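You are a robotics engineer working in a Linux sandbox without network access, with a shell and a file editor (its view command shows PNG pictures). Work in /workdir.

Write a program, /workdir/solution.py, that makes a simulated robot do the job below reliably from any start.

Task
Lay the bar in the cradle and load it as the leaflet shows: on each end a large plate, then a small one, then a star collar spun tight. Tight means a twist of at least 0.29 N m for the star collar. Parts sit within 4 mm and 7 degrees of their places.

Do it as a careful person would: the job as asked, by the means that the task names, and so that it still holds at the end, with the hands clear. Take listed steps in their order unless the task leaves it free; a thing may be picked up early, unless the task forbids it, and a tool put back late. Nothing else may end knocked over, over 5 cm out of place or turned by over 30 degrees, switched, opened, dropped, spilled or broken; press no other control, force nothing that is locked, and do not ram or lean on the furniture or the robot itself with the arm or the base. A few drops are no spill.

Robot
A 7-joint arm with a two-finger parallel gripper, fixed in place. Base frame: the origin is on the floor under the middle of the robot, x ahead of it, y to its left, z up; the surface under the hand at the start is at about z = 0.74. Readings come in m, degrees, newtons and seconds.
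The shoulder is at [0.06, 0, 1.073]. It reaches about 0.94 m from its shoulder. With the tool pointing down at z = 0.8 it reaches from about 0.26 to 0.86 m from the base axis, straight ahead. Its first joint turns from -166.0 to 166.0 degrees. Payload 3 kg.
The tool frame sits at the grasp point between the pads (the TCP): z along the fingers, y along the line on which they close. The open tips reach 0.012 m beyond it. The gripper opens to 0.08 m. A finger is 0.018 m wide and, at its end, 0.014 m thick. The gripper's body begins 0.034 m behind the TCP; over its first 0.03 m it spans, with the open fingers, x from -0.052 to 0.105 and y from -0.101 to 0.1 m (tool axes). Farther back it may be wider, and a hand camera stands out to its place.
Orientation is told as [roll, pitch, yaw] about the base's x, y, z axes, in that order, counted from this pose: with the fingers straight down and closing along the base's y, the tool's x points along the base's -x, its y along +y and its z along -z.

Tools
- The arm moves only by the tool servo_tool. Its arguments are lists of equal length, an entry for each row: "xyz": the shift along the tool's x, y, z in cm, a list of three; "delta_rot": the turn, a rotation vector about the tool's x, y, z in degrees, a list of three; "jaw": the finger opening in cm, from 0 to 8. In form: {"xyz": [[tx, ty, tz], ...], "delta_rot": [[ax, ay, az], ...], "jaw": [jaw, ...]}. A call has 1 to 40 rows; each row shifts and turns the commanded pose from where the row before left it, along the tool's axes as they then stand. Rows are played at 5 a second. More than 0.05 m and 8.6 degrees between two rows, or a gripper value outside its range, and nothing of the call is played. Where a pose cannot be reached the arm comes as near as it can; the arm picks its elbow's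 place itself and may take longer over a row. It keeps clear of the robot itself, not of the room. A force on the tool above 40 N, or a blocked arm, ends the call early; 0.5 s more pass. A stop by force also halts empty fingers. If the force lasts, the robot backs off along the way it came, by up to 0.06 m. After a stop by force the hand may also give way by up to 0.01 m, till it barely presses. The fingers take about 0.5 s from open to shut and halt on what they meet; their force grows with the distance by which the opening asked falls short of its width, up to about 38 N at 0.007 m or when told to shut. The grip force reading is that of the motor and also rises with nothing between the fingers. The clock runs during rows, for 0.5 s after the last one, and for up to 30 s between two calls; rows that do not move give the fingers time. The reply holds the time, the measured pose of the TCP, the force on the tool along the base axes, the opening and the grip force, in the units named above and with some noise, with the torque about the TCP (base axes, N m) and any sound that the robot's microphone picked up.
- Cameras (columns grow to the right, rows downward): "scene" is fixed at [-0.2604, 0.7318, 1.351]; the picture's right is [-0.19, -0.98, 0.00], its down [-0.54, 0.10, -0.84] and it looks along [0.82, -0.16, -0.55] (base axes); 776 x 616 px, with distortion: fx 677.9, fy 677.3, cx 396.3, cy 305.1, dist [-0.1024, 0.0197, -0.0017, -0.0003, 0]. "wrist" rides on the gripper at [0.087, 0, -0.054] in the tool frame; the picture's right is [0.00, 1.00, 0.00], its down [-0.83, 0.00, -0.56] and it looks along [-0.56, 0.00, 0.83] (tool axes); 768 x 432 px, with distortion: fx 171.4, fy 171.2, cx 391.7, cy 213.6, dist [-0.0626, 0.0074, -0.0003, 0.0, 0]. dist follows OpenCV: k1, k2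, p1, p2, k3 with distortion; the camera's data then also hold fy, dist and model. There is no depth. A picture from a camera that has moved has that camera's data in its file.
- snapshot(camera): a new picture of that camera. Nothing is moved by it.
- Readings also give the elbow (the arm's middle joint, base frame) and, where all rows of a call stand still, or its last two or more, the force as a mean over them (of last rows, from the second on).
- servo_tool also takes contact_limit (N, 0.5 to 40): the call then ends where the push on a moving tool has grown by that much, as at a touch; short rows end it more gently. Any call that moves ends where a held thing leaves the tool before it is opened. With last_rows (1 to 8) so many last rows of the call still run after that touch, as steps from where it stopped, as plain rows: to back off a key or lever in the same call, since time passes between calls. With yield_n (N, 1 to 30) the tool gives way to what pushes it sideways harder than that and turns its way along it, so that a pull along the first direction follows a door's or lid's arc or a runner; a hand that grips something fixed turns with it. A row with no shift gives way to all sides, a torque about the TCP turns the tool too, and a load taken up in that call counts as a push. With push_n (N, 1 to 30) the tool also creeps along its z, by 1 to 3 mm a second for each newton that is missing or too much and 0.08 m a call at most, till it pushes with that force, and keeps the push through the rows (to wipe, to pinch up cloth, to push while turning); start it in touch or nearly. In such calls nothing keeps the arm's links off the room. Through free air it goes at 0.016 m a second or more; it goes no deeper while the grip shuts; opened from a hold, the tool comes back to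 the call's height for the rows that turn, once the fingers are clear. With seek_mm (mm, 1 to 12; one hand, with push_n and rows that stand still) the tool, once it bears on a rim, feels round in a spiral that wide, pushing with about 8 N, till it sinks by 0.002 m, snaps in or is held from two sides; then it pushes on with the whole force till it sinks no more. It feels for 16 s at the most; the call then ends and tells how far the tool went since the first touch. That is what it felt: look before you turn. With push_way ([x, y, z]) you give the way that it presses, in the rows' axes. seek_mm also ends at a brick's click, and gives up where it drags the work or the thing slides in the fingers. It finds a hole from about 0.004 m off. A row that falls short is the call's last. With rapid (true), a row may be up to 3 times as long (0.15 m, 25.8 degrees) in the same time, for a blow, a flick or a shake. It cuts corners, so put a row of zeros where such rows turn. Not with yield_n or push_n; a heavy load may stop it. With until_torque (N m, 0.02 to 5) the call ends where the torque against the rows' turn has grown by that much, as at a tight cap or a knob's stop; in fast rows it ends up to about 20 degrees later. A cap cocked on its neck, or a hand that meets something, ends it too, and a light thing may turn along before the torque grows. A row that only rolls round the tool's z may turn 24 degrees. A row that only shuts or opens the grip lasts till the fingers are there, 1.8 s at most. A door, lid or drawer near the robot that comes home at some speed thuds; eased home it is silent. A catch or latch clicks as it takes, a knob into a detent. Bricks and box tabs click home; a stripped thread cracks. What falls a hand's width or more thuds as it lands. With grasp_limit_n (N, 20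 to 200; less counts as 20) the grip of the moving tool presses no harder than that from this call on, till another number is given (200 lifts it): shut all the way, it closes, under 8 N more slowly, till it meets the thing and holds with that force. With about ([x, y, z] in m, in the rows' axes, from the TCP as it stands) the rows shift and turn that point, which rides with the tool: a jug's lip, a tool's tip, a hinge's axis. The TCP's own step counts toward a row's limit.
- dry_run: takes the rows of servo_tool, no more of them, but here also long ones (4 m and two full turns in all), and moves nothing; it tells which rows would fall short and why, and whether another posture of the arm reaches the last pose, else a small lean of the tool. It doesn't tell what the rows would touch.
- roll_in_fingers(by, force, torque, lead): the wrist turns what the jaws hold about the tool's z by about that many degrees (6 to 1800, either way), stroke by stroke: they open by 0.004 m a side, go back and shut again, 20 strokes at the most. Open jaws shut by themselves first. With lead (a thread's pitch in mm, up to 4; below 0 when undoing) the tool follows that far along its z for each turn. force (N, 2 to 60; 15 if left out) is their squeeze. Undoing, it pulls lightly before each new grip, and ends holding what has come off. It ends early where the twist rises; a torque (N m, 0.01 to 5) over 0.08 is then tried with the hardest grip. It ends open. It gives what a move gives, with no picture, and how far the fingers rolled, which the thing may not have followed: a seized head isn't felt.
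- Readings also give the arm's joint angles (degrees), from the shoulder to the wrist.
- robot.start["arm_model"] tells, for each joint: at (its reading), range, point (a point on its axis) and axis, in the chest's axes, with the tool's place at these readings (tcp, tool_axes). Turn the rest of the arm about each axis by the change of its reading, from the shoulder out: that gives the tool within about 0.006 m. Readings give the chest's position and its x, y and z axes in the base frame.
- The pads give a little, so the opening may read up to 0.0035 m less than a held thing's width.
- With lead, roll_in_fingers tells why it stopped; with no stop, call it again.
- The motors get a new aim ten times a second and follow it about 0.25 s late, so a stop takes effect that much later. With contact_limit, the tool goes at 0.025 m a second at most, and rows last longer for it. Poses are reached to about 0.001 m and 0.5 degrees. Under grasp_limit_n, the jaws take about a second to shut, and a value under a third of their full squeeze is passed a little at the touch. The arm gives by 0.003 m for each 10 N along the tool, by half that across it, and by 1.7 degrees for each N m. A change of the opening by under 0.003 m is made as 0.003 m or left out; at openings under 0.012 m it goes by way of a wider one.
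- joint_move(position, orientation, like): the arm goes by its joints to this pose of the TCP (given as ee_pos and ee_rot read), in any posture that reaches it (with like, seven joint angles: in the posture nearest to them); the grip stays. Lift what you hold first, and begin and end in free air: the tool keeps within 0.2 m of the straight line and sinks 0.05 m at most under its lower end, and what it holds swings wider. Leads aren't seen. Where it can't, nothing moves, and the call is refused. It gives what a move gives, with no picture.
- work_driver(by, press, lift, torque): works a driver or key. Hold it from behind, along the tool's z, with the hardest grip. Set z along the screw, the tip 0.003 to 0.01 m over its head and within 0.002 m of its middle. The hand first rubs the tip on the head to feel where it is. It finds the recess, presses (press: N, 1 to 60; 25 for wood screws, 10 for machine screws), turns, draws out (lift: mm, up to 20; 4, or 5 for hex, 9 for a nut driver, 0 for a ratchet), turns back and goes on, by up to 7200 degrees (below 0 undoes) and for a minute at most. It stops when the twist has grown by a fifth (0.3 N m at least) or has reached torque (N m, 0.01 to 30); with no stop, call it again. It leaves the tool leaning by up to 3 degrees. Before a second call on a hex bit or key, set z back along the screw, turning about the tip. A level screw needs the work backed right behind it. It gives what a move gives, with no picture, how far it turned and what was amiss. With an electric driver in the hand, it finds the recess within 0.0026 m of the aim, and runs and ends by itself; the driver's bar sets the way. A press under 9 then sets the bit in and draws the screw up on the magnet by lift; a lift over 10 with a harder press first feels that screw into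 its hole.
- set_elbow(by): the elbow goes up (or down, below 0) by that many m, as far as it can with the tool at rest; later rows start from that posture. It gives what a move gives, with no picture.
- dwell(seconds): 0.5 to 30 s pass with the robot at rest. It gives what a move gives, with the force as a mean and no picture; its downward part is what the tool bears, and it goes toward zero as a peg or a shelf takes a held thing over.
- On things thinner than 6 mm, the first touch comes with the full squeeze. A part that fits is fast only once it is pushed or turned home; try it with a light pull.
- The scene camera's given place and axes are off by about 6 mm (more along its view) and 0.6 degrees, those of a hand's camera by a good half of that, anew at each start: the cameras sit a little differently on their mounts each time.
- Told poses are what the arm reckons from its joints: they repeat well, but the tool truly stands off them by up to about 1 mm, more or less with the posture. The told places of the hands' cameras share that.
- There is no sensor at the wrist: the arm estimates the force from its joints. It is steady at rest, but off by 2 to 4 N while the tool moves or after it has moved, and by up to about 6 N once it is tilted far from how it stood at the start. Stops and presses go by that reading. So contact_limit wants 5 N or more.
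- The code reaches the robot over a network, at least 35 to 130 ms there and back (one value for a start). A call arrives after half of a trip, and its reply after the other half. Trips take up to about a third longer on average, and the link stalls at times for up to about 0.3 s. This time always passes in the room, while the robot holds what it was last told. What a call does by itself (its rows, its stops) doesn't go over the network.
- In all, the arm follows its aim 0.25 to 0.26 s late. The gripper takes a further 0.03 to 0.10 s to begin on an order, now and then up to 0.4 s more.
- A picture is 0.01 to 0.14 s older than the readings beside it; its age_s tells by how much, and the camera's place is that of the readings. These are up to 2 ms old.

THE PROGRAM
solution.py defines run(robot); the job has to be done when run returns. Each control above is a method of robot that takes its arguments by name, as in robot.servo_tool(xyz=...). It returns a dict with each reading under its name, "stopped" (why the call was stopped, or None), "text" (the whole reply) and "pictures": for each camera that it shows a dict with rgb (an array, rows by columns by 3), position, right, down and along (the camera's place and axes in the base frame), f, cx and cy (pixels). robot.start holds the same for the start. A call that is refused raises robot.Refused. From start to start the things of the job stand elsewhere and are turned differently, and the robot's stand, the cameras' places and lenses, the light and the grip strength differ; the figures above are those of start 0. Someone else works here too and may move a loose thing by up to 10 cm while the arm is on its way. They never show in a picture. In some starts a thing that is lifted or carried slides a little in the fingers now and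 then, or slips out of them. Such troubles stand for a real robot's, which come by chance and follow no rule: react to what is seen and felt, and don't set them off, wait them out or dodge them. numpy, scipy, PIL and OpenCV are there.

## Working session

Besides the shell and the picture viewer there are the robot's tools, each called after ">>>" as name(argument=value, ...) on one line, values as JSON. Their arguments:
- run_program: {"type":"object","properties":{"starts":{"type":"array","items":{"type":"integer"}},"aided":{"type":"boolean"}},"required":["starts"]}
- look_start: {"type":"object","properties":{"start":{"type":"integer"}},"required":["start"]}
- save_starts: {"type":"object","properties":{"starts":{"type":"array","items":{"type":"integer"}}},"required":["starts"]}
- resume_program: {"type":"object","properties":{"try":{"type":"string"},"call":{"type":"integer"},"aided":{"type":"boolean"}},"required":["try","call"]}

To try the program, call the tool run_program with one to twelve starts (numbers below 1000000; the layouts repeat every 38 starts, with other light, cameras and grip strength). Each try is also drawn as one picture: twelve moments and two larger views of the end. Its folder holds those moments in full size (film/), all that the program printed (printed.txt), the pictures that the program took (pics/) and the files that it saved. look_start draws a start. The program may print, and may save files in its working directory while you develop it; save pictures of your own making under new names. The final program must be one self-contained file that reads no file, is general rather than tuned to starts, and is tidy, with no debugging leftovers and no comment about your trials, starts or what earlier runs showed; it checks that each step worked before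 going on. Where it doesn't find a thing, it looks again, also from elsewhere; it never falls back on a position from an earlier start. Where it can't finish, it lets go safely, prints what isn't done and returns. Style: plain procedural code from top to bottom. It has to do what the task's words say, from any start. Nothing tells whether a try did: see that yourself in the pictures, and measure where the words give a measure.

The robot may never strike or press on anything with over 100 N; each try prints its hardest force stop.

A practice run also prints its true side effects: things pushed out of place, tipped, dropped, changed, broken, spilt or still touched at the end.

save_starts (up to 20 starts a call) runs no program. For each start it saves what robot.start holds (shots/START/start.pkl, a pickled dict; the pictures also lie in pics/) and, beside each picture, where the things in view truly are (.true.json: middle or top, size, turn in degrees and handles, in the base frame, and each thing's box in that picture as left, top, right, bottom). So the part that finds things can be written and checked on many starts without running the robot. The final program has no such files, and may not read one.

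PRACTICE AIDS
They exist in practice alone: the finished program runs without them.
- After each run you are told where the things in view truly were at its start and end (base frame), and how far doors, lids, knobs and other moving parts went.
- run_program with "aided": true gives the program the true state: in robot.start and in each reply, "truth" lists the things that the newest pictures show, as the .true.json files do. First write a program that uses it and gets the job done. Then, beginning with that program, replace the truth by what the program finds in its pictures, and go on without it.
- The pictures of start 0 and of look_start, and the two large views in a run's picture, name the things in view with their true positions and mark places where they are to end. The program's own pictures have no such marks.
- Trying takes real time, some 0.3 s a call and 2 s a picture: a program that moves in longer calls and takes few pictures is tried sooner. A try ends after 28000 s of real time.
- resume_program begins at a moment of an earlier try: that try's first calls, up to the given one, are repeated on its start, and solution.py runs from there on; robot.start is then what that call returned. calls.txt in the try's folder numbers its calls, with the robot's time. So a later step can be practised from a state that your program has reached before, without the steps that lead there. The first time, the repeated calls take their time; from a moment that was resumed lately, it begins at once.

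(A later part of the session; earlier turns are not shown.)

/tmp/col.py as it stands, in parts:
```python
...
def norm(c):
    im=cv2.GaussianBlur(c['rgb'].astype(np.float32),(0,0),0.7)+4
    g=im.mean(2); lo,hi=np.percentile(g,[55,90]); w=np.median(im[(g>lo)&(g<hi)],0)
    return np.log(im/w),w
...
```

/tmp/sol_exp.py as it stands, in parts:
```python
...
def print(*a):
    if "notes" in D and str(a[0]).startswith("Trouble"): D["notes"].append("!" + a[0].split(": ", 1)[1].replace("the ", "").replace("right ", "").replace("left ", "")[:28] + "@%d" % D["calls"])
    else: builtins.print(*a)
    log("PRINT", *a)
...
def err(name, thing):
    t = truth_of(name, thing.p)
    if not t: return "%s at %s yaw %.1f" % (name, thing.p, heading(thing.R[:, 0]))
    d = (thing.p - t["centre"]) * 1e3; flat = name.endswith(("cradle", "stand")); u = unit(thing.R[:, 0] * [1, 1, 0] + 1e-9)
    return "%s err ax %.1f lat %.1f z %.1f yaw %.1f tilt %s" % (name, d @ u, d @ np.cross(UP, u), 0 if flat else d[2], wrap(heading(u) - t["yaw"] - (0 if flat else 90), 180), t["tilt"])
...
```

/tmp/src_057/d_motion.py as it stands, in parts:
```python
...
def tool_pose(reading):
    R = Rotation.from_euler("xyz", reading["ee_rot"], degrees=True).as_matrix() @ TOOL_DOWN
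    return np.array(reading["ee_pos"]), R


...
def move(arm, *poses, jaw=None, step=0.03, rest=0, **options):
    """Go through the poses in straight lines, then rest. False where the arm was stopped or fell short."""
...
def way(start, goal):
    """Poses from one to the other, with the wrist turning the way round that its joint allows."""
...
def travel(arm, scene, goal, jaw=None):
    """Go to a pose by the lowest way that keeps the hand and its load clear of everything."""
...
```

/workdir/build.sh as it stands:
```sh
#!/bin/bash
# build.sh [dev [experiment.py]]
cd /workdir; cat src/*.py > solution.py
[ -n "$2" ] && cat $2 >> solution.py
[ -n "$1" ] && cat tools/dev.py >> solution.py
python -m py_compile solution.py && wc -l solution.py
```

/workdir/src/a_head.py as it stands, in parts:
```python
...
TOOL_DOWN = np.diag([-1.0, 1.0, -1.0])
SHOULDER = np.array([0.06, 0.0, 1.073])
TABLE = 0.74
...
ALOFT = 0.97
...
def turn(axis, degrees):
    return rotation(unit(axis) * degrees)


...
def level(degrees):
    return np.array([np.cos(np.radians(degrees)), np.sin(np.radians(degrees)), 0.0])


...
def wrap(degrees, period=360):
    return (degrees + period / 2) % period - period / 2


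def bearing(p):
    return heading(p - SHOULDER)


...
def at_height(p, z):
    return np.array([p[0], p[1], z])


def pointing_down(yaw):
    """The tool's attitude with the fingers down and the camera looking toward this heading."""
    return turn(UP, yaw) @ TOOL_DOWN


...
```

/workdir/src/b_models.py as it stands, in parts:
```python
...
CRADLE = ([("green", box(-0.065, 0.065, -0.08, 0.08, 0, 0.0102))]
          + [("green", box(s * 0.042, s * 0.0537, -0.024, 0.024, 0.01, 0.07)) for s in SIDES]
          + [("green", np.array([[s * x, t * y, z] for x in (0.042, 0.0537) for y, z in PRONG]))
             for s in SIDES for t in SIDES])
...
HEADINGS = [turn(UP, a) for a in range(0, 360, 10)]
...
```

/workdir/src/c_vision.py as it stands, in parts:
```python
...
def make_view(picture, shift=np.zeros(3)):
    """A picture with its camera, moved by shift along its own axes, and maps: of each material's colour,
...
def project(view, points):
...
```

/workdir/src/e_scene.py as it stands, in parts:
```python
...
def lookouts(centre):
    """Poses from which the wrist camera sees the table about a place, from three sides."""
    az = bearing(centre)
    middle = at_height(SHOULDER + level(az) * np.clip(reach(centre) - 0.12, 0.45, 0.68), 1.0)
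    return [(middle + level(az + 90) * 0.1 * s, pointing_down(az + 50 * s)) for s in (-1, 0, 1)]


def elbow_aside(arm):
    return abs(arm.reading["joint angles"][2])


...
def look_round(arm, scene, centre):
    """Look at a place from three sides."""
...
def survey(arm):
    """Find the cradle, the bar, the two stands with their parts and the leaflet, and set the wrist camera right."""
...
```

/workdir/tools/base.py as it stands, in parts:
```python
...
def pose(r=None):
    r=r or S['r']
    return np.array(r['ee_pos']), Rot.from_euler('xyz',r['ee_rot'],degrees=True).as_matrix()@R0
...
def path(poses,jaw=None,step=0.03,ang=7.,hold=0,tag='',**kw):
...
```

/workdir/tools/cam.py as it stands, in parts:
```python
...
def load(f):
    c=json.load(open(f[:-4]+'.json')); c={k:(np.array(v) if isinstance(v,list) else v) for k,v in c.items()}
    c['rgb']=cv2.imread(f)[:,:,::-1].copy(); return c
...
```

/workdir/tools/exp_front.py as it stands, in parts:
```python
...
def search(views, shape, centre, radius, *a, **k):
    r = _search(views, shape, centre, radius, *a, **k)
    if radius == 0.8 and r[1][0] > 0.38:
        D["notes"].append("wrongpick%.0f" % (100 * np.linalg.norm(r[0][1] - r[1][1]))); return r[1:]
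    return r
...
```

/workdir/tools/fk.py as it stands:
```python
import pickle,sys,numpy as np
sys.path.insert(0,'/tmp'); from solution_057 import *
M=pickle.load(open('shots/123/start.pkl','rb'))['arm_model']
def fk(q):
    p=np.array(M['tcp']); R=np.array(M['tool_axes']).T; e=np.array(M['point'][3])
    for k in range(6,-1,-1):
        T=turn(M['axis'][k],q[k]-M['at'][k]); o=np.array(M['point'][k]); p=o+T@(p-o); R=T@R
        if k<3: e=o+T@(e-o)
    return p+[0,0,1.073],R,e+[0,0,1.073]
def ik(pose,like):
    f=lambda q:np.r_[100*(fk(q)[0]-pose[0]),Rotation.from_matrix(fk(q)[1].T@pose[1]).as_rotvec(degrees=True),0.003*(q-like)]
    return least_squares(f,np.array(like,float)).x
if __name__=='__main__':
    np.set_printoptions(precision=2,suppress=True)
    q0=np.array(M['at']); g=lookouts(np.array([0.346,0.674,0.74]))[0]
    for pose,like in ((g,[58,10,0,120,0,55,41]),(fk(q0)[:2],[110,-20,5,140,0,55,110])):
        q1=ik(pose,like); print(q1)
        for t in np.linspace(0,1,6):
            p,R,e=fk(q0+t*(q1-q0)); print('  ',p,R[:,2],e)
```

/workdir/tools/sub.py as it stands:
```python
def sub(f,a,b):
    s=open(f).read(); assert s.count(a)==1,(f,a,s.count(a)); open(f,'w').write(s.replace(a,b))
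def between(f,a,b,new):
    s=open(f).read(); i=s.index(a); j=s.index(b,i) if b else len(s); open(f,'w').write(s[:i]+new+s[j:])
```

View /workdir/out/posts.png

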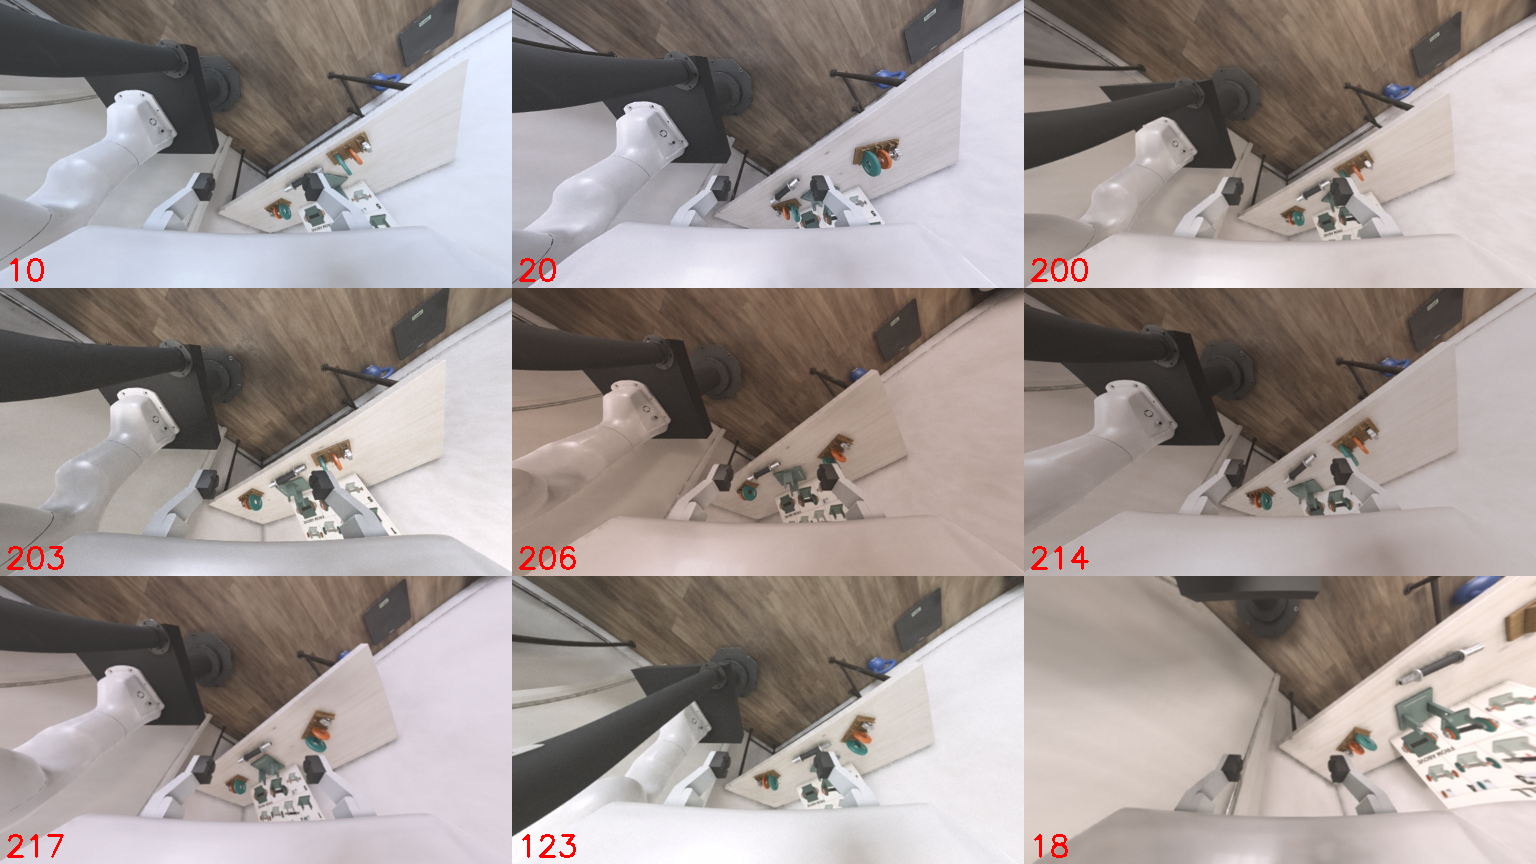

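```bash
cd /workdir && cat >> /tmp/obst.py <<'E'
print('--- without the shoulder')
best=[]
for x in np.arange(-0.4,0.3,0.01):
  for y in np.arange(-0.3,0.5,0.01):
    for h in (1.0,1.1,1.15,1.2,1.25,1.3,1.35,1.4,1.6):
      d=np.array([np.sqrt((s[60:,0]-x)**2+(s[60:,1]-y)**2+np.maximum(s[60:,2]-h,0)**2).min() for s in S])
      if 0.03<d.mean()<0.25: best.append((d.std(),x,y,h,d.mean(),d))
best.sort(key=lambda b:b[0])
for b in best[:6]: print(np.array(b[:5]),b[5])
base={10:(172,58),20:(683-512,68),200:(1188-1024,93),203:(173,358-288),206:(657-512,352-288),214:(1160-1024,345-288),217:(153,636-576),123:(716-512,675-576)}
for n,px in base.items():
    s=pickle.load(open(f'shots/{n}/start.pkl','rb')); w=s['pictures']['wrist']
    K=np.array([[w['f'],0,w['cx']],[0,w['fy'],w['cy']],[0,0,1]]); u=cv2.undistortPoints(np.array([[px]],float)*1.5,K,np.array(w['dist'],float))[0,0]
    d=u[0]*np.array(w['right'])+u[1]*np.array(w['down'])+np.array(w['along']); e=np.array(w['position'])
    print(n,e,e+d*(0.745-e[2])/d[2],e+d*(0.70-e[2])/d[2], s['pictures']['scene']['position'])
E
python /tmp/obst.py | tail -16
```

```text
[0.    0.08  0.18  1.35  0.181] [0.181 0.181 0.181 0.181 0.181 0.181 0.181 0.181 0.181 0.181 0.181 0.181]
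--- without the shoulder
[ 0.011 -0.19   0.25   1.6    0.033] [0.037 0.039 0.031 0.051 0.037 0.05  0.04  0.016 0.013 0.033 0.028 0.022]
[ 0.011 -0.19   0.25   1.4    0.033] [0.037 0.039 0.031 0.051 0.037 0.05  0.04  0.016 0.013 0.033 0.028 0.022]
[ 0.012 -0.19   0.24   1.6    0.032] [0.033 0.035 0.025 0.052 0.039 0.048 0.042 0.017 0.011 0.032 0.026 0.023]
[ 0.012 -0.19   0.24   1.4    0.032] [0.033 0.035 0.025 0.052 0.039 0.048 0.042 0.017 0.011 0.032 0.026 0.023]
[ 0.012 -0.02  -0.04   1.1    0.248] [0.238 0.236 0.272 0.251 0.252 0.243 0.268 0.231 0.248 0.252 0.244 0.237]
[ 0.012 -0.02  -0.03   1.1    0.247] [0.236 0.234 0.266 0.251 0.251 0.243 0.27  0.228 0.248 0.251 0.245 0.235]
10 [-0.144  0.406  1.103] [-0.171  0.17   0.745] [-0.174  0.14   0.7  ] [0.096 0.408 1.752]
20 [-0.161  0.404  1.068] [-0.164  0.181  0.745] [-0.165  0.15   0.7  ] [0.12  0.418 1.773]
200 [-0.23   0.464  1.102] [-0.17   0.168  0.745] [-0.163  0.131  0.7  ] [0.083 0.452 1.785]
203 [-0.171  0.403  1.092] [-0.172  0.166  0.745] [-0.172  0.135  0.7  ] [-0.379  0.59   1.437]
206 [-0.145  0.511  1.131] [-0.164  0.167  0.745] [-0.166  0.127  0.7  ] [-0.256  0.72   1.526]
214 [-0.142  0.481  1.074] [-0.173  0.172  0.745] [-0.178  0.129  0.7  ] [0.164 0.423 1.777]
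217 [-0.141  0.482  1.14 ] [-0.169  0.161  0.745] [-0.173  0.124  0.7  ] [-0.452  0.6    1.254]
123 [-0.256  0.373  1.134] [-0.167  0.182  0.745] [-0.157  0.16   0.7  ] [-0.487  0.545  1.443]
```

```bash
cd /workdir && cat > tools/exp_post.py <<'E'

def experiment(robot):
    arm = SimpleNamespace(robot=robot, reading=robot.start, aim=tool_pose(robot.start), jaw=0.08)
    def dry(label, *poses):
        (p, R), xyz, spins = arm.aim, [], []
        for goal, att in poses:
            xyz.append(np.round(100 * R.T @ (goal - p), 2).tolist()); spins.append(np.round(Rotation.from_matrix(R.T @ att).as_rotvec(degrees=True), 2).tolist()); p, R = goal, att
        try: t = robot.r.dry_run(xyz=xyz, delta_rot=spins, jaw=[8] * len(xyz))["text"]
        except robot.Refused as e: t = "REFUSED " + str(e)
        builtins.print(label, t.replace("\n", " | ").replace("the arm would meet the robot's body", "BODY")[:170])
    p, R = arm.aim; goal = lookouts(np.array([0.346, 0.674, 0.74]))[0]; b = bearing(p)
    for z in (1.25, 1.33, 1.41, 1.48):
        dry("up%.2f" % z, (at_height(p, z), R), (at_height(goal[0], min(z, 1.3)), goal[1]), goal)
        for r in (0.15, 0.25):
            dry("in%.2f/%.2f" % (z, r), (at_height(p, z), R), (at_height(SHOULDER + r * level(b + 20), z), pointing_down(40)), (at_height(SHOULDER + r * level(60), z), goal[1]), goal)
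    move(arm, *way(arm.aim, (p + [-0.1, 0.05, 0.1], pointing_down(170))))
    robot.snapshot(camera="wrist")
    move(arm, (arm.aim[0], turn(level(b + 90), 50) @ arm.aim[1])); robot.snapshot(camera="wrist")
E
./build.sh dev tools/exp_post.py
```

```text
1418 solution.py
```

>>> run_program(starts=[123], aided=true)

```text
start 123: the program ran to its end; ended at 9 s after 16 calls; force stops 0; side effects: none; picture: runs/068_start123/film.png
truly, at the start (base frame, m): dumbbell cradle middle [0.332, 0.671, 0.788], turned 86.0 degrees; dumbbell bar middle [0.213, 0.564, 0.762], turned -139.0 degrees; large weight plate middle [0.13, 0.752, 0.794], turned 81.0 degrees; small weight plate middle [0.079, 0.763, 0.784], turned -99.0 degrees; large weight plate middle [0.442, 0.375, 0.794], turned -146.0 degrees; small weight plate middle [0.469, 0.331, 0.784], turned 34.0 degrees; star collar middle [0.028, 0.769, 0.772], turned 165.0 degrees; star collar middle [0.499, 0.288, 0.772], turned -63.0 degrees
truly, at the end (base frame, m): dumbbell cradle middle [0.332, 0.671, 0.788], turned 86.0 degrees; dumbbell bar middle [0.213, 0.564, 0.762], turned -139.0 degrees; large weight plate middle [0.13, 0.752, 0.794], turned 81.0 degrees; small weight plate middle [0.079, 0.763, 0.784], turned -99.0 degrees; star collar middle [0.028, 0.769, 0.772], turned 165.0 degrees
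up1.25 would fall short: row 1, 2, 3 (row 1: BODY; short by 0.021 m and 0.0 degrees; another posture of the arm reaches the last pose)
in1.25/0.15 would fall short: row 1, 2, 3, 4 (row 1: BODY; short by 0.021 m and 0.0 degrees; another posture of the arm reaches the last pose)
in1.25/0.25 would fall short: row 1, 2, 3, 4 (row 1: BODY; short by 0.021 m and 0.0 degrees; another posture of the arm reaches the last pose)
up1.33 would fall short: row 1, 2, 3 (row 1: BODY; short by 0.101 m and 0.0 degrees; another posture of the arm reaches the last pose)
in1.33/0.15 would fall short: row 1, 2, 3, 4 (row 1: BODY; short by 0.101 m and 0.0 degrees; another posture of the arm reaches the last pose)
in1.33/0.25 would fall short: row 1, 2, 3, 4 (row 1: BODY; short by 0.101 m and 0.0 degrees; another posture of the arm reaches the last pose)
up1.41 would fall short: row 1, 2, 3 (row 1: BODY; short by 0.181 m and 0.0 degrees; another posture of the arm reaches the last pose)
in1.41/0.15 would fall short: row 1, 2, 3, 4 (row 1: BODY; short by 0.181 m and 0.0 degrees; another posture of the arm reaches the last pose)
in1.41/0.25 would fall short: row 1, 2, 3, 4 (row 1: BODY; short by 0.181 m and 0.0 degrees; another posture of the arm reaches the last pose)
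up1.48 would fall short: row 1, 2, 3 (row 1: BODY; short by 0.251 m and 0.0 degrees; another posture of the arm reaches the last pose)
in1.48/0.15 would fall short: row 1, 2, 3, 4 (row 1: BODY; short by 0.251 m and 0.0 degrees; another posture of the arm reaches the last pose)
in1.48/0.25 would fall short: row 1, 2, 3, 4 (row 1: BODY; short by 0.251 m and 0.0 degrees; another posture of the arm reaches the last pose)
calls 4 real 30
```

```bash
cd /workdir && ls runs/068_start123/pics; cut -c1-300 runs/068_start123/log.txt; python - <<'E'
import cv2,glob,numpy as np
f=sorted(glob.glob('/workdir/runs/068_start123/pics/*wrist.png'))[-2:]
cv2.imwrite('/workdir/out/post2.png',np.hstack([cv2.imread(x) for x in f]))
E
```

```text
000_scene.json
000_scene.png
000_wrist.json
000_wrist.png
015_wrist.json
015_wrist.png
017_wrist.json
017_wrist.png
  [1] servo n26 j8.0 t7 p [-0.2694, 0.4241, 1.1812] [0.1, 0.1, 170.3] F [-1.8, 1.1, -0.5] w 0.08 0.0 q [31, -42, 72, 105, 40, 90, -72]  
  [2] snap wrist
  [3] servo n7 j8.0 t9 p [-0.2686, 0.4241, 1.1808] [20.1, 16.7, 173.1] F [-2.7, 0.2, 1.1] w 0.08 0.0 q [3, -48, 88, 78, 38, 123, -73]  out of reach, approached as far as the arm can: row 5 (row 5: the arm would meet the robot's body; short by 0.0 m and 7.0 degrees)
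  [4] snap wrist
PRINT calls 4 real 30
```

View /workdir/out/post2.png

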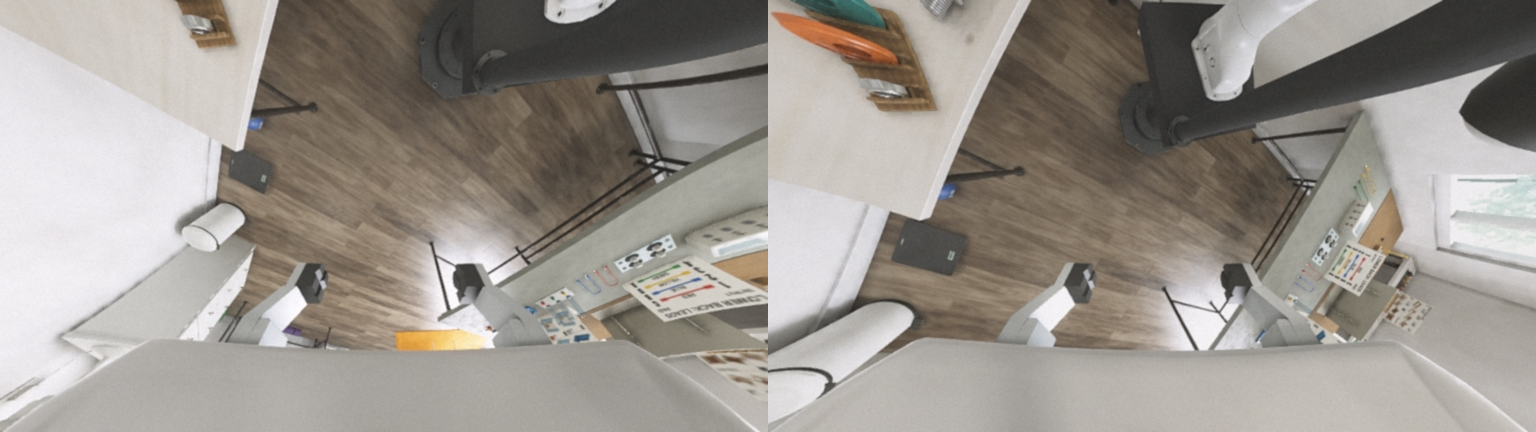

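```bash
cd /workdir && cat > /tmp/ov.py <<'E'
import sys,json; sys.path.insert(0,'tools')
from fk import *
def pts(q):
    out=[]
    for j in (2,3,4,6):
        e=np.array(M['point'][j])
        for k in range(j-1,-1,-1):
            T=turn(M['axis'][k],q[k]-M['at'][k]); o=np.array(M['point'][k]); e=o+T@(e-o)
        out.append(e+[0,0,1.073])
    return np.array([[0.06,0,0.74],SHOULDER]+out+[fk(q)[0]])
ims=[]
for f,q in (('000',M['at']),('015',[31,-42,72,105,40,90,-72]),('017',[3,-48,88,78,38,123,-73])):
    pic=json.load(open(f'runs/068_start123/pics/{f}_wrist.json')); im=cv2.imread(f'runs/068_start123/pics/{f}_wrist.png'); pic['rgb']=im[...,::-1]
    v=make_view(pic); P=pts(q); print(P.round(3))
    for z in np.arange(0.75,1.7,0.05):
        px=project(v,np.array([-0.17,0.17,z])).astype(int); cv2.circle(im,tuple(map(int,px)),2,(0,0,255),-1); cv2.putText(im,'%.2f'%z,tuple(map(int,px)),0,0.3,(0,255,255),1)
    for a,b in zip(P,P[1:]):
        for x in np.linspace(a,b,20): cv2.circle(im,tuple(map(int,project(v,x))),1,(0,255,0),-1)
    ims.append(im)
cv2.imwrite('out/post3.png',np.vstack([np.hstack(ims[1:]),np.hstack([ims[0],0*ims[0]])]))
E
python /tmp/ov.py
```

```text
[[ 0.06   0.     0.74 ]
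 [ 0.06   0.     1.073]
 [-0.059 -0.165  1.315]
 [-0.097 -0.097  1.343]
 [-0.165  0.286  1.288]
 [-0.169  0.374  1.181]
 [-0.169  0.374  1.081]]
[[ 0.06   0.     0.74 ]
 [ 0.06   0.     1.073]
 [-0.121 -0.109  1.308]
 [-0.145 -0.032  1.325]
 [-0.249  0.341  1.391]
 [-0.262  0.429  1.285]
 [-0.263  0.429  1.185]]
[[ 0.06   0.     0.74 ]
 [ 0.06   0.     1.073]
 [-0.174 -0.012  1.284]
 [-0.177  0.07   1.287]
 [-0.306  0.422  1.403]
 [-0.288  0.464  1.273]
 [-0.265  0.427  1.182]]
```

View /workdir/out/post3.png

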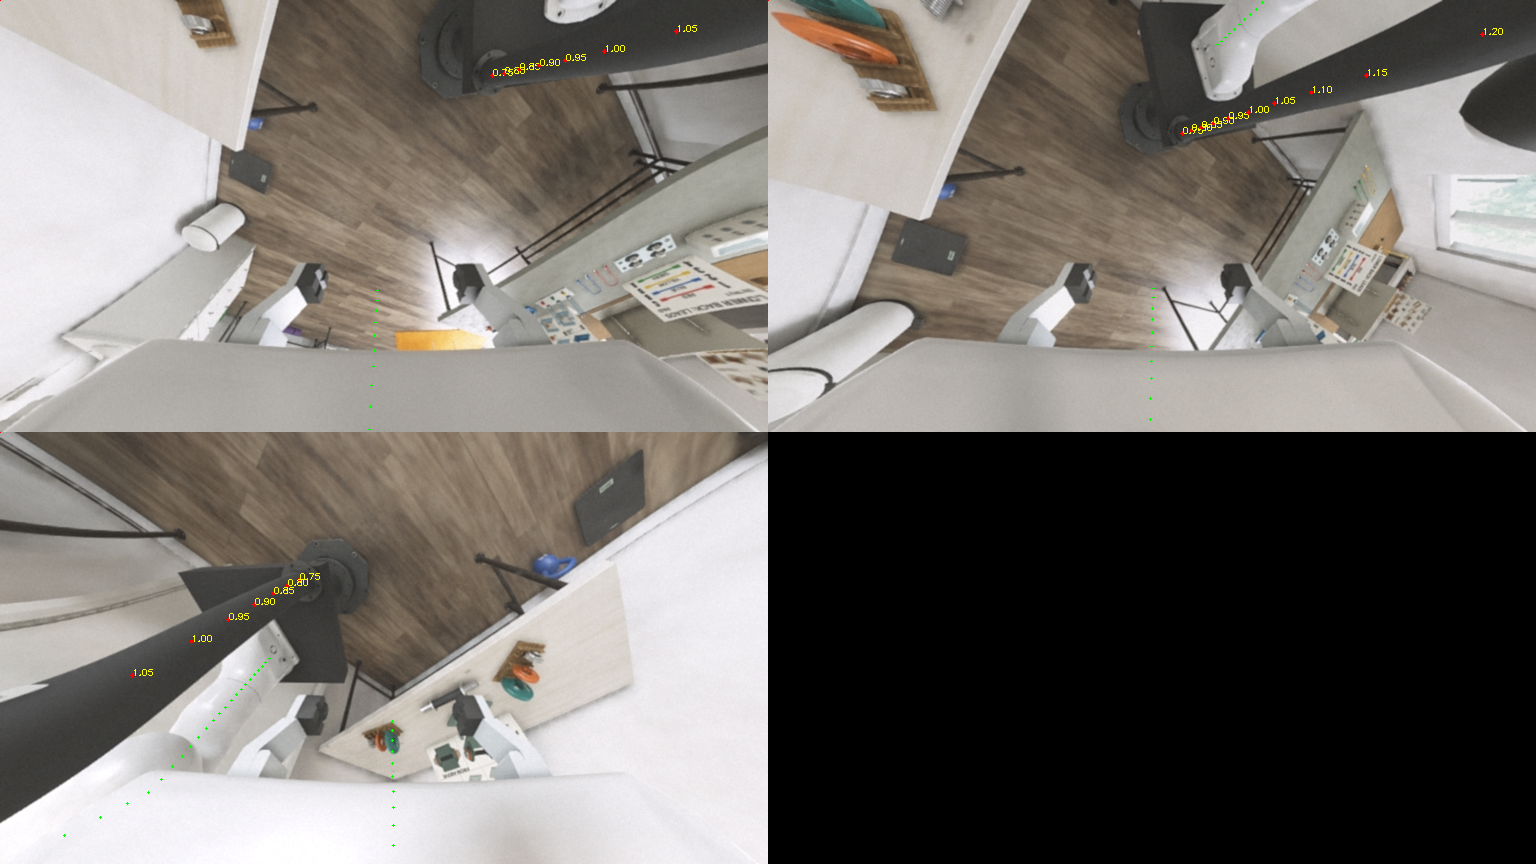

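```bash
cd /workdir && cat > tools/exp_post.py <<'E'

def experiment(robot):
    arm = SimpleNamespace(robot=robot, reading=robot.start, aim=tool_pose(robot.start), jaw=0.08)
    def say(label, ok): builtins.print(label, ok, np.round(arm.reading["ee_pos"], 2).tolist(), np.round(arm.reading["joint angles"]).astype(int).tolist(), np.round(arm.reading["elbow"], 2).tolist())
    def jm(label, pose, like):
        angles = Rotation.from_matrix(pose[1] @ TOOL_DOWN).as_euler("xyz", degrees=True)
        try:
            arm.reading = robot.joint_move(position=pose[0].tolist(), orientation=angles.tolist(), **({"like": list(map(float, like))} if like else {})); arm.aim = tool_pose(arm.reading); say(label, True); return True
        except robot.Refused as e: say(label, False)
    at = lambda b, r, z, yaw: (at_height(SHOULDER + r * level(b), z), pointing_down(yaw))
    goal = lookouts(np.array([0.346, 0.674, 0.74]))[0]; like = [58, 16, 0, 108, 0, 56, 41]
    say("a", move(arm, at(125, 0.46, 1.1, 80), at(145, 0.48, 1.1, 140), at(165, 0.46, 1.1, 170)))
    if jm("goal", goal, like): return
    say("b", move(arm, at(185, 0.42, 1.15, 180)))
    if jm("goal", goal, like): return
    say("c", move(arm, at(185, 0.3, 1.3, 180)))
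    if jm("goal", goal, like): return
    say("d", move(arm, at(185, 0.12, 1.4, 180)))
    if jm("goal", goal, like): return
    say("e", move(arm, at(100, 0.12, 1.4, 100), at(60, 0.2, 1.38, 60)))
    if jm("goal", goal, like): return
    say("f", move(arm, at(58, 0.45, 1.15, 40), goal))
    if jm("goal", goal, like): return
E
./build.sh dev tools/exp_post.py
```

```text
1423 solution.py
```

>>> run_program(starts=[123], aided=true)

```text
start 123: the program ran to its end; ended at 15 s after 6 calls; force stops 0; side effects: none; picture: runs/069_start123/film.png
truly, at the start (base frame, m): dumbbell cradle middle [0.332, 0.671, 0.788], turned 86.0 degrees; dumbbell bar middle [0.213, 0.564, 0.762], turned -139.0 degrees; large weight plate middle [0.13, 0.752, 0.794], turned 81.0 degrees; small weight plate middle [0.079, 0.763, 0.784], turned -99.0 degrees; large weight plate middle [0.442, 0.375, 0.794], turned -146.0 degrees; small weight plate middle [0.469, 0.331, 0.784], turned 34.0 degrees; star collar middle [0.028, 0.769, 0.772], turned 165.0 degrees; star collar middle [0.499, 0.288, 0.772], turned -63.0 degrees
truly, at the end (base frame, m): dumbbell cradle middle [0.332, 0.671, 0.788], turned 86.0 degrees; dumbbell bar middle [0.213, 0.564, 0.762], turned -139.0 degrees; large weight plate middle [0.13, 0.752, 0.794], turned 81.0 degrees; small weight plate middle [0.079, 0.763, 0.784], turned -99.0 degrees; large weight plate middle [0.442, 0.375, 0.794], turned -146.0 degrees; small weight plate middle [0.469, 0.331, 0.784], turned 34.0 degrees; star collar middle [0.028, 0.769, 0.772], turned 165.0 degrees; star collar middle [0.499, 0.288, 0.772], turned -63.0 degrees; leaflet middle [0.544, 0.756, 0.873], turned -45.0 degrees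; plate stand middle [0.47, 0.331, 0.751], turned -56.0 degrees
a True [-0.38, 0.12, 1.1] [96, -36, 59, 130, 32, 73, -30] [0.0, -0.16, 1.36]
goal False [-0.38, 0.12, 1.1] [96, -36, 59, 130, 32, 73, -30] [0.0, -0.16, 1.36]
b True [-0.36, -0.04, 1.15] [115, -48, 52, 130, 36, 86, -27] [0.09, -0.21, 1.32]
goal False [-0.36, -0.04, 1.15] [115, -48, 52, 130, 36, 86, -27] [0.09, -0.21, 1.32]
c True [-0.24, -0.03, 1.3] [122, -56, 30, 121, 26, 110, -30] [0.15, -0.21, 1.31]
goal True [0.39, 0.52, 1.0] [59, 16, -1, 108, 1, 56, 40] [0.15, 0.14, 1.35]
calls 4 real 15
```

```bash
cd /workdir && python - <<'E'
exec(open('tools/sub.py').read())
between('src/e_scene.py','def go_aloft(','def look_round(','''def by_joints(arm, pose):
    """Go to a pose by the joints, into a posture with the elbow up. False where the arm finds no way."""
    az, angles = bearing(pose[0]), Rotation.from_matrix(pose[1] @ TOOL_DOWN).as_euler("xyz", degrees=True)
    try:
        arm.reading = arm.robot.joint_move(position=pose[0].tolist(), orientation=angles.tolist(),
                                           like=[az, 10, 0, 120, 0, 55, wrap(az - angles[2])])
    except arm.robot.Refused:
        return False
    arm.aim = tool_pose(arm.reading)
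    return True


def leave_post(arm):
    """Unhook the arm from the post on the robot's own stand: back out round the post and fold up inside it."""
    arc = [(az, 0.46, 1.1) for az in np.linspace(bearing(arm.aim[0]), 165, 4)] + [(185, 0.42, 1.15), (185, 0.28, 1.32)]
    move(arm, *[(at_height(SHOULDER + r * level(az), z), pointing_down(az - 10)) for az, r, z in arc])


def go_aloft(arm, scene, pose):
    """Go to a pose high over the table; by the joints where the elbow has swung aside or the straight way is barred."""
    if elbow_aside(arm) > 40 and arm.aim[0][2] < ALOFT:
        arm.reading = arm.robot.set_elbow(by=0.3)
    if elbow_aside(arm) <= 40 or arm.aim[0][2] < ALOFT:
        try:
            travel(arm, scene, pose)
            if elbow_aside(arm) < 55:
                return
        except Trouble:
            if arm.aim[0][2] < ALOFT:
                raise
    if by_joints(arm, pose):
        return
    if arm.aim[0][0] < 0 < arm.aim[0][1]:
        leave_post(arm)
    if not by_joints(arm, pose):
        travel(arm, scene, pose)


''')
E
sed -n '/^def elbow_aside/,/^def look_closely/p' src/e_scene.py
cat > tools/exp_post.py <<'E'

def experiment(robot):
    arm = SimpleNamespace(robot=robot, reading=robot.start, aim=tool_pose(robot.start), jaw=0.08,
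                          shift=np.zeros(3), hold=None, taken=None, misses=[])
    if STALL:
        try: travel(arm, {}, lookouts(np.array([0.346, 0.674, 0.74]))[0])
        except Trouble as t: builtins.print("stalled", arm.reading["ee_pos"], np.round(arm.reading["joint angles"]))
    scene = survey(arm)
    builtins.print("survey done", np.round(arm.reading["joint angles"]), err("cradle", scene["cradle"]))
STALL = False
E
./build.sh dev tools/exp_post.py
```

```text
def elbow_aside(arm):
    return abs(arm.reading["joint angles"][2])


def by_joints(arm, pose):
    """Go to a pose by the joints, into a posture with the elbow up. False where the arm finds no way."""
    az, angles = bearing(pose[0]), Rotation.from_matrix(pose[1] @ TOOL_DOWN).as_euler("xyz", degrees=True)
    try:
        arm.reading = arm.robot.joint_move(position=pose[0].tolist(), orientation=angles.tolist(),
                                           like=[az, 10, 0, 120, 0, 55, wrap(az - angles[2])])
    except arm.robot.Refused:
        return False
    arm.aim = tool_pose(arm.reading)
    return True


def leave_post(arm):
    """Unhook the arm from the post on the robot's own stand: back out round the post and fold up inside it."""
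    arc = [(az, 0.46, 1.1) for az in np.linspace(bearing(arm.aim[0]), 165, 4)] + [(185, 0.42, 1.15), (185, 0.28, 1.32)]
    move(arm, *[(at_height(SHOULDER + r * level(az), z), pointing_down(az - 10)) for az, r, z in arc])


def go_aloft(arm, scene, pose):
    """Go to a pose high over the table; by the joints where the elbow has swung aside or the straight way is barred."""
    if elbow_aside(arm) > 40 and arm.aim[0][2] < ALOFT:
        arm.reading = arm.robot.set_elbow(by=0.3)
    if elbow_aside(arm) <= 40 or arm.aim[0][2] < ALOFT:
        try:
            travel(arm, scene, pose)
            if elbow_aside(arm) < 55:
                return
        except Trouble:
            if arm.aim[0][2] < ALOFT:
                raise
    if by_joints(arm, pose):
        return
    if arm.aim[0][0] < 0 < arm.aim[0][1]:
        leave_post(arm)
    if not by_joints(arm, pose):
        travel(arm, scene, pose)


def look_round(arm, scene, centre):
    """Look at a place from three sides."""
    views = []
    for pose in lookouts(centre):
        go_aloft(arm, scene, pose)
        views.append(look(arm))
    return views


def look_closely(arm, scene, place):
1427 solution.py
```

>>> run_program(starts=[123,214], aided=true)

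```text
start 123: the program ran to its end; ended at 21 s after 9 calls; force stops 0; side effects: none; picture: runs/070_start123/film.png
truly, at the start (base frame, m): dumbbell cradle middle [0.332, 0.671, 0.788], turned 86.0 degrees; dumbbell bar middle [0.213, 0.564, 0.762], turned -139.0 degrees; large weight plate middle [0.13, 0.752, 0.794], turned 81.0 degrees; small weight plate middle [0.079, 0.763, 0.784], turned -99.0 degrees; large weight plate middle [0.442, 0.375, 0.794], turned -146.0 degrees; small weight plate middle [0.469, 0.331, 0.784], turned 34.0 degrees; star collar middle [0.028, 0.769, 0.772], turned 165.0 degrees; star collar middle [0.499, 0.288, 0.772], turned -63.0 degrees
truly, at the end (base frame, m): dumbbell cradle middle [0.332, 0.671, 0.788], turned 86.0 degrees; dumbbell bar middle [0.213, 0.564, 0.762], turned -139.0 degrees; large weight plate middle [0.13, 0.752, 0.794], turned 81.0 degrees; small weight plate middle [0.079, 0.763, 0.784], turned -99.0 degrees; large weight plate middle [0.442, 0.375, 0.794], turned -146.0 degrees; small weight plate middle [0.469, 0.331, 0.784], turned 34.0 degrees; star collar middle [0.028, 0.769, 0.772], turned 165.0 degrees; star collar middle [0.499, 0.288, 0.772], turned -63.0 degrees; plate stand middle [0.079, 0.762, 0.751], turned -9.0 degrees; leaflet middle [0.544, 0.756, 0.873], turned -45.0 degrees
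survey done [ 58.  17.  19. 108.  -7.  56. -36.] cradle err ax -1.1 lat 0.1 z 0.0 yaw -0.1 tilt 0
calls 8 real 30

start 214: the program ran to its end; ended at 10 s after 6 calls; force stops 0; side effects: none; picture: runs/070_start214/film.png
truly, at the start (base frame, m): dumbbell cradle middle [0.489, 0.593, 0.788], turned 33.0 degrees; dumbbell bar middle [0.294, 0.54, 0.762], turned -123.0 degrees; large weight plate middle [0.167, 0.712, 0.794], turned 50.0 degrees; small weight plate middle [0.129, 0.748, 0.784], turned -130.0 degrees; large weight plate middle [0.518, 0.378, 0.794], turned -150.0 degrees; small weight plate middle [0.541, 0.332, 0.784], turned 29.0 degrees; star collar middle [0.088, 0.781, 0.772], turned 133.0 degrees; star collar middle [0.568, 0.287, 0.772], turned -67.0 degrees; plate stand middle [0.128, 0.747, 0.751], turned -40.0 degrees
truly, at the end (base frame, m): dumbbell cradle middle [0.489, 0.593, 0.788], turned 33.0 degrees; dumbbell bar middle [0.294, 0.54, 0.762], turned -123.0 degrees; large weight plate middle [0.167, 0.712, 0.794], turned 50.0 degrees; small weight plate middle [0.129, 0.748, 0.784], turned -130.0 degrees; large weight plate middle [0.518, 0.378, 0.794], turned -150.0 degrees; small weight plate middle [0.541, 0.332, 0.784], turned 29.0 degrees; star collar middle [0.088, 0.781, 0.772], turned 133.0 degrees; star collar middle [0.568, 0.287, 0.772], turned -67.0 degrees; plate stand middle [0.128, 0.747, 0.751], turned -40.0 degrees; leaflet middle [0.579, 0.791, 0.873], turned -45.0 degrees; plate stand middle [0.542, 0.332, 0.751], turned -61.0 degrees
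survey done [ 49.  14.  16. 112.  -5.  55. -37.] cradle err ax -4.3 lat -3.2 z 0.0 yaw 0.7 tilt 0
calls 6 real 22
```

```bash
cd /workdir && cut -c1-260 runs/070_start123/log.txt | head -12; sed -i 's/^STALL = False/STALL = True/' tools/exp_post.py && ./build.sh dev tools/exp_post.py
```

```text
>> survey call 0
>> search 0.8 call 0
<< search [(np.float64(0.49), [0.346, 0.674, 0.74], 90), (np.float64(0.28), [0.628, 0.656, 0.74], 170), (np.float64(0.27), [0.508, 0.722, 0.74], 120), (np.float64(0.2), [-0.17, 0.662, 0.74], 160), (np.float64(0.11), [0.178, 0.758, 0.74], 110), (np.float64(0.1)
>> look_round call 0
  [1] servo n40 j8.0 t10 p [-0.2364, -0.0259, 1.2991] [0.1, -0.2, 175.0] F [-0.5, -0.6, -2.8] w 0.08 0.0 q [113, -62, 32, 120, 30, 114, -32]  
  [2] servo n1 j8.0 t11 p [-0.2191, -0.0247, 1.3203] [0.1, -0.1, 175.0] F [-0.2, 1.6, -1.8] w 0.08 0.1 q [113, -61, 29, 118, 28, 117, -33]  
  [3] joint n0 j0.0 t15 p [0.3916, 0.5246, 1.0002] [-0.1, 0.0, 17.1] F [-1.6, -0.1, -1.0] w 0.08 0.1 q [57, 16, 0, 108, 0, 56, 41]  
  [4] snap wrist
  [5] servo n11 j8.0 t18 p [0.2986, 0.5638, 1.0] [0.0, 0.0, 66.9] F [0.0, 0.3, -1.8] w 0.08 0.2 q [58, 15, 10, 110, -3, 55, 2]  
  [6] snap wrist
  [7] servo n11 j8.0 t21 p [0.2068, 0.6024, 1.0004] [0.0, 0.0, 117.1] F [-1.3, -1.4, -3.4] w 0.08 0.0 q [58, 17, 19, 108, -7, 56, -36]  
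  [8] snap wrist
1427 solution.py
```

>>> run_program(starts=[123], aided=true)

```text
start 123: the program ran to its end; ended at 27 s after 10 calls; force stops 0; side effects: none; picture: runs/071_start123/film.png
truly, at the start (base frame, m): dumbbell cradle middle [0.332, 0.671, 0.788], turned 86.0 degrees; dumbbell bar middle [0.213, 0.564, 0.762], turned -139.0 degrees; large weight plate middle [0.13, 0.752, 0.794], turned 81.0 degrees; small weight plate middle [0.079, 0.763, 0.784], turned -99.0 degrees; large weight plate middle [0.442, 0.375, 0.794], turned -146.0 degrees; small weight plate middle [0.469, 0.331, 0.784], turned 34.0 degrees; star collar middle [0.028, 0.769, 0.772], turned 165.0 degrees; star collar middle [0.499, 0.288, 0.772], turned -63.0 degrees
truly, at the end (base frame, m): dumbbell cradle middle [0.332, 0.671, 0.788], turned 86.0 degrees; dumbbell bar middle [0.213, 0.564, 0.762], turned -139.0 degrees; large weight plate middle [0.13, 0.752, 0.794], turned 81.0 degrees; small weight plate middle [0.079, 0.763, 0.784], turned -99.0 degrees; large weight plate middle [0.442, 0.375, 0.794], turned -146.0 degrees; small weight plate middle [0.469, 0.331, 0.784], turned 34.0 degrees; star collar middle [0.028, 0.769, 0.772], turned 165.0 degrees; star collar middle [0.499, 0.288, 0.772], turned -63.0 degrees; plate stand middle [0.079, 0.762, 0.751], turned -9.0 degrees; leaflet middle [0.544, 0.756, 0.873], turned -45.0 degrees
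stalled [-0.0716, 0.4003, 1.0665] [ 17. -82.  63. 135.  65. 103.  54.]
survey done [ 59.  17.  18. 107.  -6.  57. -37.] cradle err ax -1.1 lat 1.0 z 0.0 yaw -0.1 tilt 0
calls 9 real 41
```

>>> save_starts(starts=[400,401,402,403,404,405,406,407,408,409,410,411,412,413,414,415,416,417,418,419])

```text
shots/400: start.pkl, pics/000_scene.true.json, pics/000_wrist.true.json
shots/401: start.pkl, pics/000_scene.true.json, pics/000_wrist.true.json
shots/402: start.pkl, pics/000_scene.true.json, pics/000_wrist.true.json
shots/403: start.pkl, pics/000_scene.true.json, pics/000_wrist.true.json
shots/404: start.pkl, pics/000_scene.true.json, pics/000_wrist.true.json
shots/405: start.pkl, pics/000_scene.true.json, pics/000_wrist.true.json
shots/406: start.pkl, pics/000_scene.true.json, pics/000_wrist.true.json
shots/407: start.pkl, pics/000_scene.true.json, pics/000_wrist.true.json
shots/408: start.pkl, pics/000_scene.true.json, pics/000_wrist.true.json
shots/409: start.pkl, pics/000_scene.true.json, pics/000_wrist.true.json
shots/410: start.pkl, pics/000_scene.true.json, pics/000_wrist.true.json
shots/411: start.pkl, pics/000_scene.true.json, pics/000_wrist.true.json
shots/412: start.pkl, pics/000_scene.true.json, pics/000_wrist.true.json
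shots/413: start.pkl, pics/000_scene.true.json, pics/000_wrist.true.json
shots/414: start.pkl, pics/000_scene.true.json, pics/000_wrist.true.json
shots/415: start.pkl, pics/000_scene.true.json, pics/000_wrist.true.json
shots/416: start.pkl, pics/000_scene.true.json, pics/000_wrist.true.json
shots/417: start.pkl, pics/000_scene.true.json, pics/000_wrist.true.json
shots/418: start.pkl, pics/000_scene.true.json, pics/000_wrist.true.json
shots/419: start.pkl, pics/000_scene.true.json, pics/000_wrist.true.json
```

>>> save_starts(starts=[420,421,422,423,424,425,426,427,428,429,430,431,432,433,434,435,436,437,438,439])

```text
shots/420: start.pkl, pics/000_scene.true.json, pics/000_wrist.true.json
shots/421: start.pkl, pics/000_scene.true.json, pics/000_wrist.true.json
shots/422: start.pkl, pics/000_scene.true.json, pics/000_wrist.true.json
shots/423: start.pkl, pics/000_scene.true.json, pics/000_wrist.true.json
shots/424: start.pkl, pics/000_scene.true.json, pics/000_wrist.true.json
shots/425: start.pkl, pics/000_scene.true.json, pics/000_wrist.true.json
shots/426: start.pkl, pics/000_scene.true.json, pics/000_wrist.true.json
shots/427: start.pkl, pics/000_scene.true.json, pics/000_wrist.true.json
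shots/428: start.pkl, pics/000_scene.true.json, pics/000_wrist.true.json
shots/429: start.pkl, pics/000_scene.true.json, pics/000_wrist.true.json
shots/430: start.pkl, pics/000_scene.true.json, pics/000_wrist.true.json
shots/431: start.pkl, pics/000_scene.true.json, pics/000_wrist.true.json
shots/432: start.pkl, pics/000_scene.true.json, pics/000_wrist.true.json
shots/433: start.pkl, pics/000_scene.true.json, pics/000_wrist.true.json
shots/434: start.pkl, pics/000_scene.true.json, pics/000_wrist.true.json
shots/435: start.pkl, pics/000_scene.true.json, pics/000_wrist.true.json
shots/436: start.pkl, pics/000_scene.true.json, pics/000_wrist.true.json
shots/437: start.pkl, pics/000_scene.true.json, pics/000_wrist.true.json
shots/438: start.pkl, pics/000_scene.true.json, pics/000_wrist.true.json
shots/439: start.pkl, pics/000_scene.true.json, pics/000_wrist.true.json
```

>>> save_starts(starts=[440,441,442,443,444,445,446,447,448,449,450,451,452,453,454,455,456,457,458,459])

```text
shots/440: start.pkl, pics/000_scene.true.json, pics/000_wrist.true.json
shots/441: start.pkl, pics/000_scene.true.json, pics/000_wrist.true.json
shots/442: start.pkl, pics/000_scene.true.json, pics/000_wrist.true.json
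shots/443: start.pkl, pics/000_scene.true.json, pics/000_wrist.true.json
shots/444: start.pkl, pics/000_scene.true.json, pics/000_wrist.true.json
shots/445: start.pkl, pics/000_scene.true.json, pics/000_wrist.true.json
shots/446: start.pkl, pics/000_scene.true.json, pics/000_wrist.true.json
shots/447: start.pkl, pics/000_scene.true.json, pics/000_wrist.true.json
shots/448: start.pkl, pics/000_scene.true.json, pics/000_wrist.true.json
shots/449: start.pkl, pics/000_scene.true.json, pics/000_wrist.true.json
shots/450: start.pkl, pics/000_scene.true.json, pics/000_wrist.true.json
shots/451: start.pkl, pics/000_scene.true.json, pics/000_wrist.true.json
shots/452: start.pkl, pics/000_scene.true.json, pics/000_wrist.true.json
shots/453: start.pkl, pics/000_scene.true.json, pics/000_wrist.true.json
shots/454: start.pkl, pics/000_scene.true.json, pics/000_wrist.true.json
shots/455: start.pkl, pics/000_scene.true.json, pics/000_wrist.true.json
shots/456: start.pkl, pics/000_scene.true.json, pics/000_wrist.true.json
shots/457: start.pkl, pics/000_scene.true.json, pics/000_wrist.true.json
shots/458: start.pkl, pics/000_scene.true.json, pics/000_wrist.true.json
shots/459: start.pkl, pics/000_scene.true.json, pics/000_wrist.true.json
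```

```bash
cd /workdir && python - <<'E'
import pickle,glob,numpy as np
rows=[]
for n in range(400,460):
    s=pickle.load(open(f'shots/{n}/start.pkl','rb')); rows.append((n,np.round(s['ee_pos'],2).tolist(),np.round(s['joint angles']).astype(int).tolist(),np.round(s['pictures']['scene']['position'],2).tolist()))
for r in rows:
    if abs(r[2][2])>20 or r[1][0]<0.0 or r[1][2]<1.0: print(r)
P=np.array([r[1] for r in rows]); print(P.min(0),P.max(0))
E
```

```text
(400, [0.01, 0.48, 1.0], [44, -8, 52, 136, 9, 50, 90], [0.01, 0.42, 1.7])
(401, [0.39, 0.29, 0.99], [41, -12, 1, 145, 0, 47, 42], [-0.34, 0.62, 1.28])
(405, [0.02, 0.45, 1.05], [57, -20, 36, 138, 14, 58, 85], [0.21, 0.21, 1.7])
(407, [0.02, 0.41, 1.03], [59, -26, 36, 147, 18, 56, 82], [-0.34, 0.74, 1.39])
(408, [0.02, 0.46, 1.09], [48, -22, 44, 132, 17, 65, 82], [0.3, -0.0, 1.54])
(412, [-0.05, 0.41, 1.01], [74, -20, 31, 146, 13, 51, 96], [-0.22, 0.71, 1.57])
(413, [0.0, 0.45, 1.04], [50, -20, 45, 138, 17, 57, 84], [-0.19, 0.74, 1.62])
(416, [0.02, 0.44, 1.05], [56, -21, 37, 140, 15, 58, 84], [0.2, 0.23, 1.75])
(426, [-0.06, 0.47, 0.99], [37, -12, 67, 137, 15, 49, 93], [-0.73, 0.68, 2.12])
(433, [0.41, 0.26, 0.99], [36, -13, 1, 146, 0, 47, 36], [-0.08, 0.63, 1.52])
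(437, [-0.05, 0.48, 1.09], [44, -17, 55, 127, 16, 64, 91], [-0.22, 0.84, 1.48])
(439, [0.05, 0.4, 1.08], [66, -30, 23, 144, 12, 64, 81], [-0.23, 0.67, 1.47])
(444, [0.11, 0.36, 0.99], [79, -27, 3, 158, 2, 48, 80], [-0.38, 0.63, 1.45])
(446, [-0.14, 0.36, 1.1], [55, -45, 53, 138, 35, 76, 88], [0.09, 0.45, 1.79])
(452, [0.01, 0.4, 1.02], [60, -27, 36, 149, 19, 55, 82], [0.13, 0.26, 1.71])
(457, [0.14, 0.54, 0.99], [81, 4, 0, 125, 0, 50, 81], [-0.44, 0.63, 1.07])
(458, [-0.05, 0.44, 1.03], [56, -19, 47, 139, 17, 55, 91], [-0.39, 0.74, 1.51])
[-0.14  0.07  0.99] [0.52 0.54 1.1 ]
```

```bash
cd /workdir && sed -i 's/^STALL = True/STALL = False/' tools/exp_post.py && ./build.sh dev tools/exp_post.py && cat src/*.py > /tmp/cur.py && cat > /tmp/first.py <<'E'
import sys,pickle,json; sys.path.insert(0,'/tmp'); from cur import *
from multiprocessing import Pool
def one(n):
    s=pickle.load(open(f'/workdir/shots/{n}/start.pkl','rb'))
    views=[make_view(p) for p in s['pictures'].values()]
    r=search(views,CRADLE,np.array([0.4,0.2,TABLE]),0.8,HEADINGS[:18],count=6)
    T=[]
    for c in ('scene','wrist'):
        t=json.load(open(f'/workdir/shots/{n}/pics/000_{c}.true.json')); T+=t['things'] if isinstance(t,dict) else t
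    c=[t for t in T if 'cradle' in t['name']]
    e=np.linalg.norm((r[0][1]-c[0]['centre'])[:2]) if c else -1
    return n,round(r[0][0],2),round(e,3),round(r[1][0],2)
if __name__=='__main__':
    R=Pool(3).map(one,range(400,460)); print([r for r in R if r[1]<0.33 or not 0<=r[2]<0.04]); print(np.percentile([r[1] for r in R],[0,10,50]))
E
(python /tmp/first.py > /tmp/first.txt 2>&1 &)
```

```text
1427 solution.py
```

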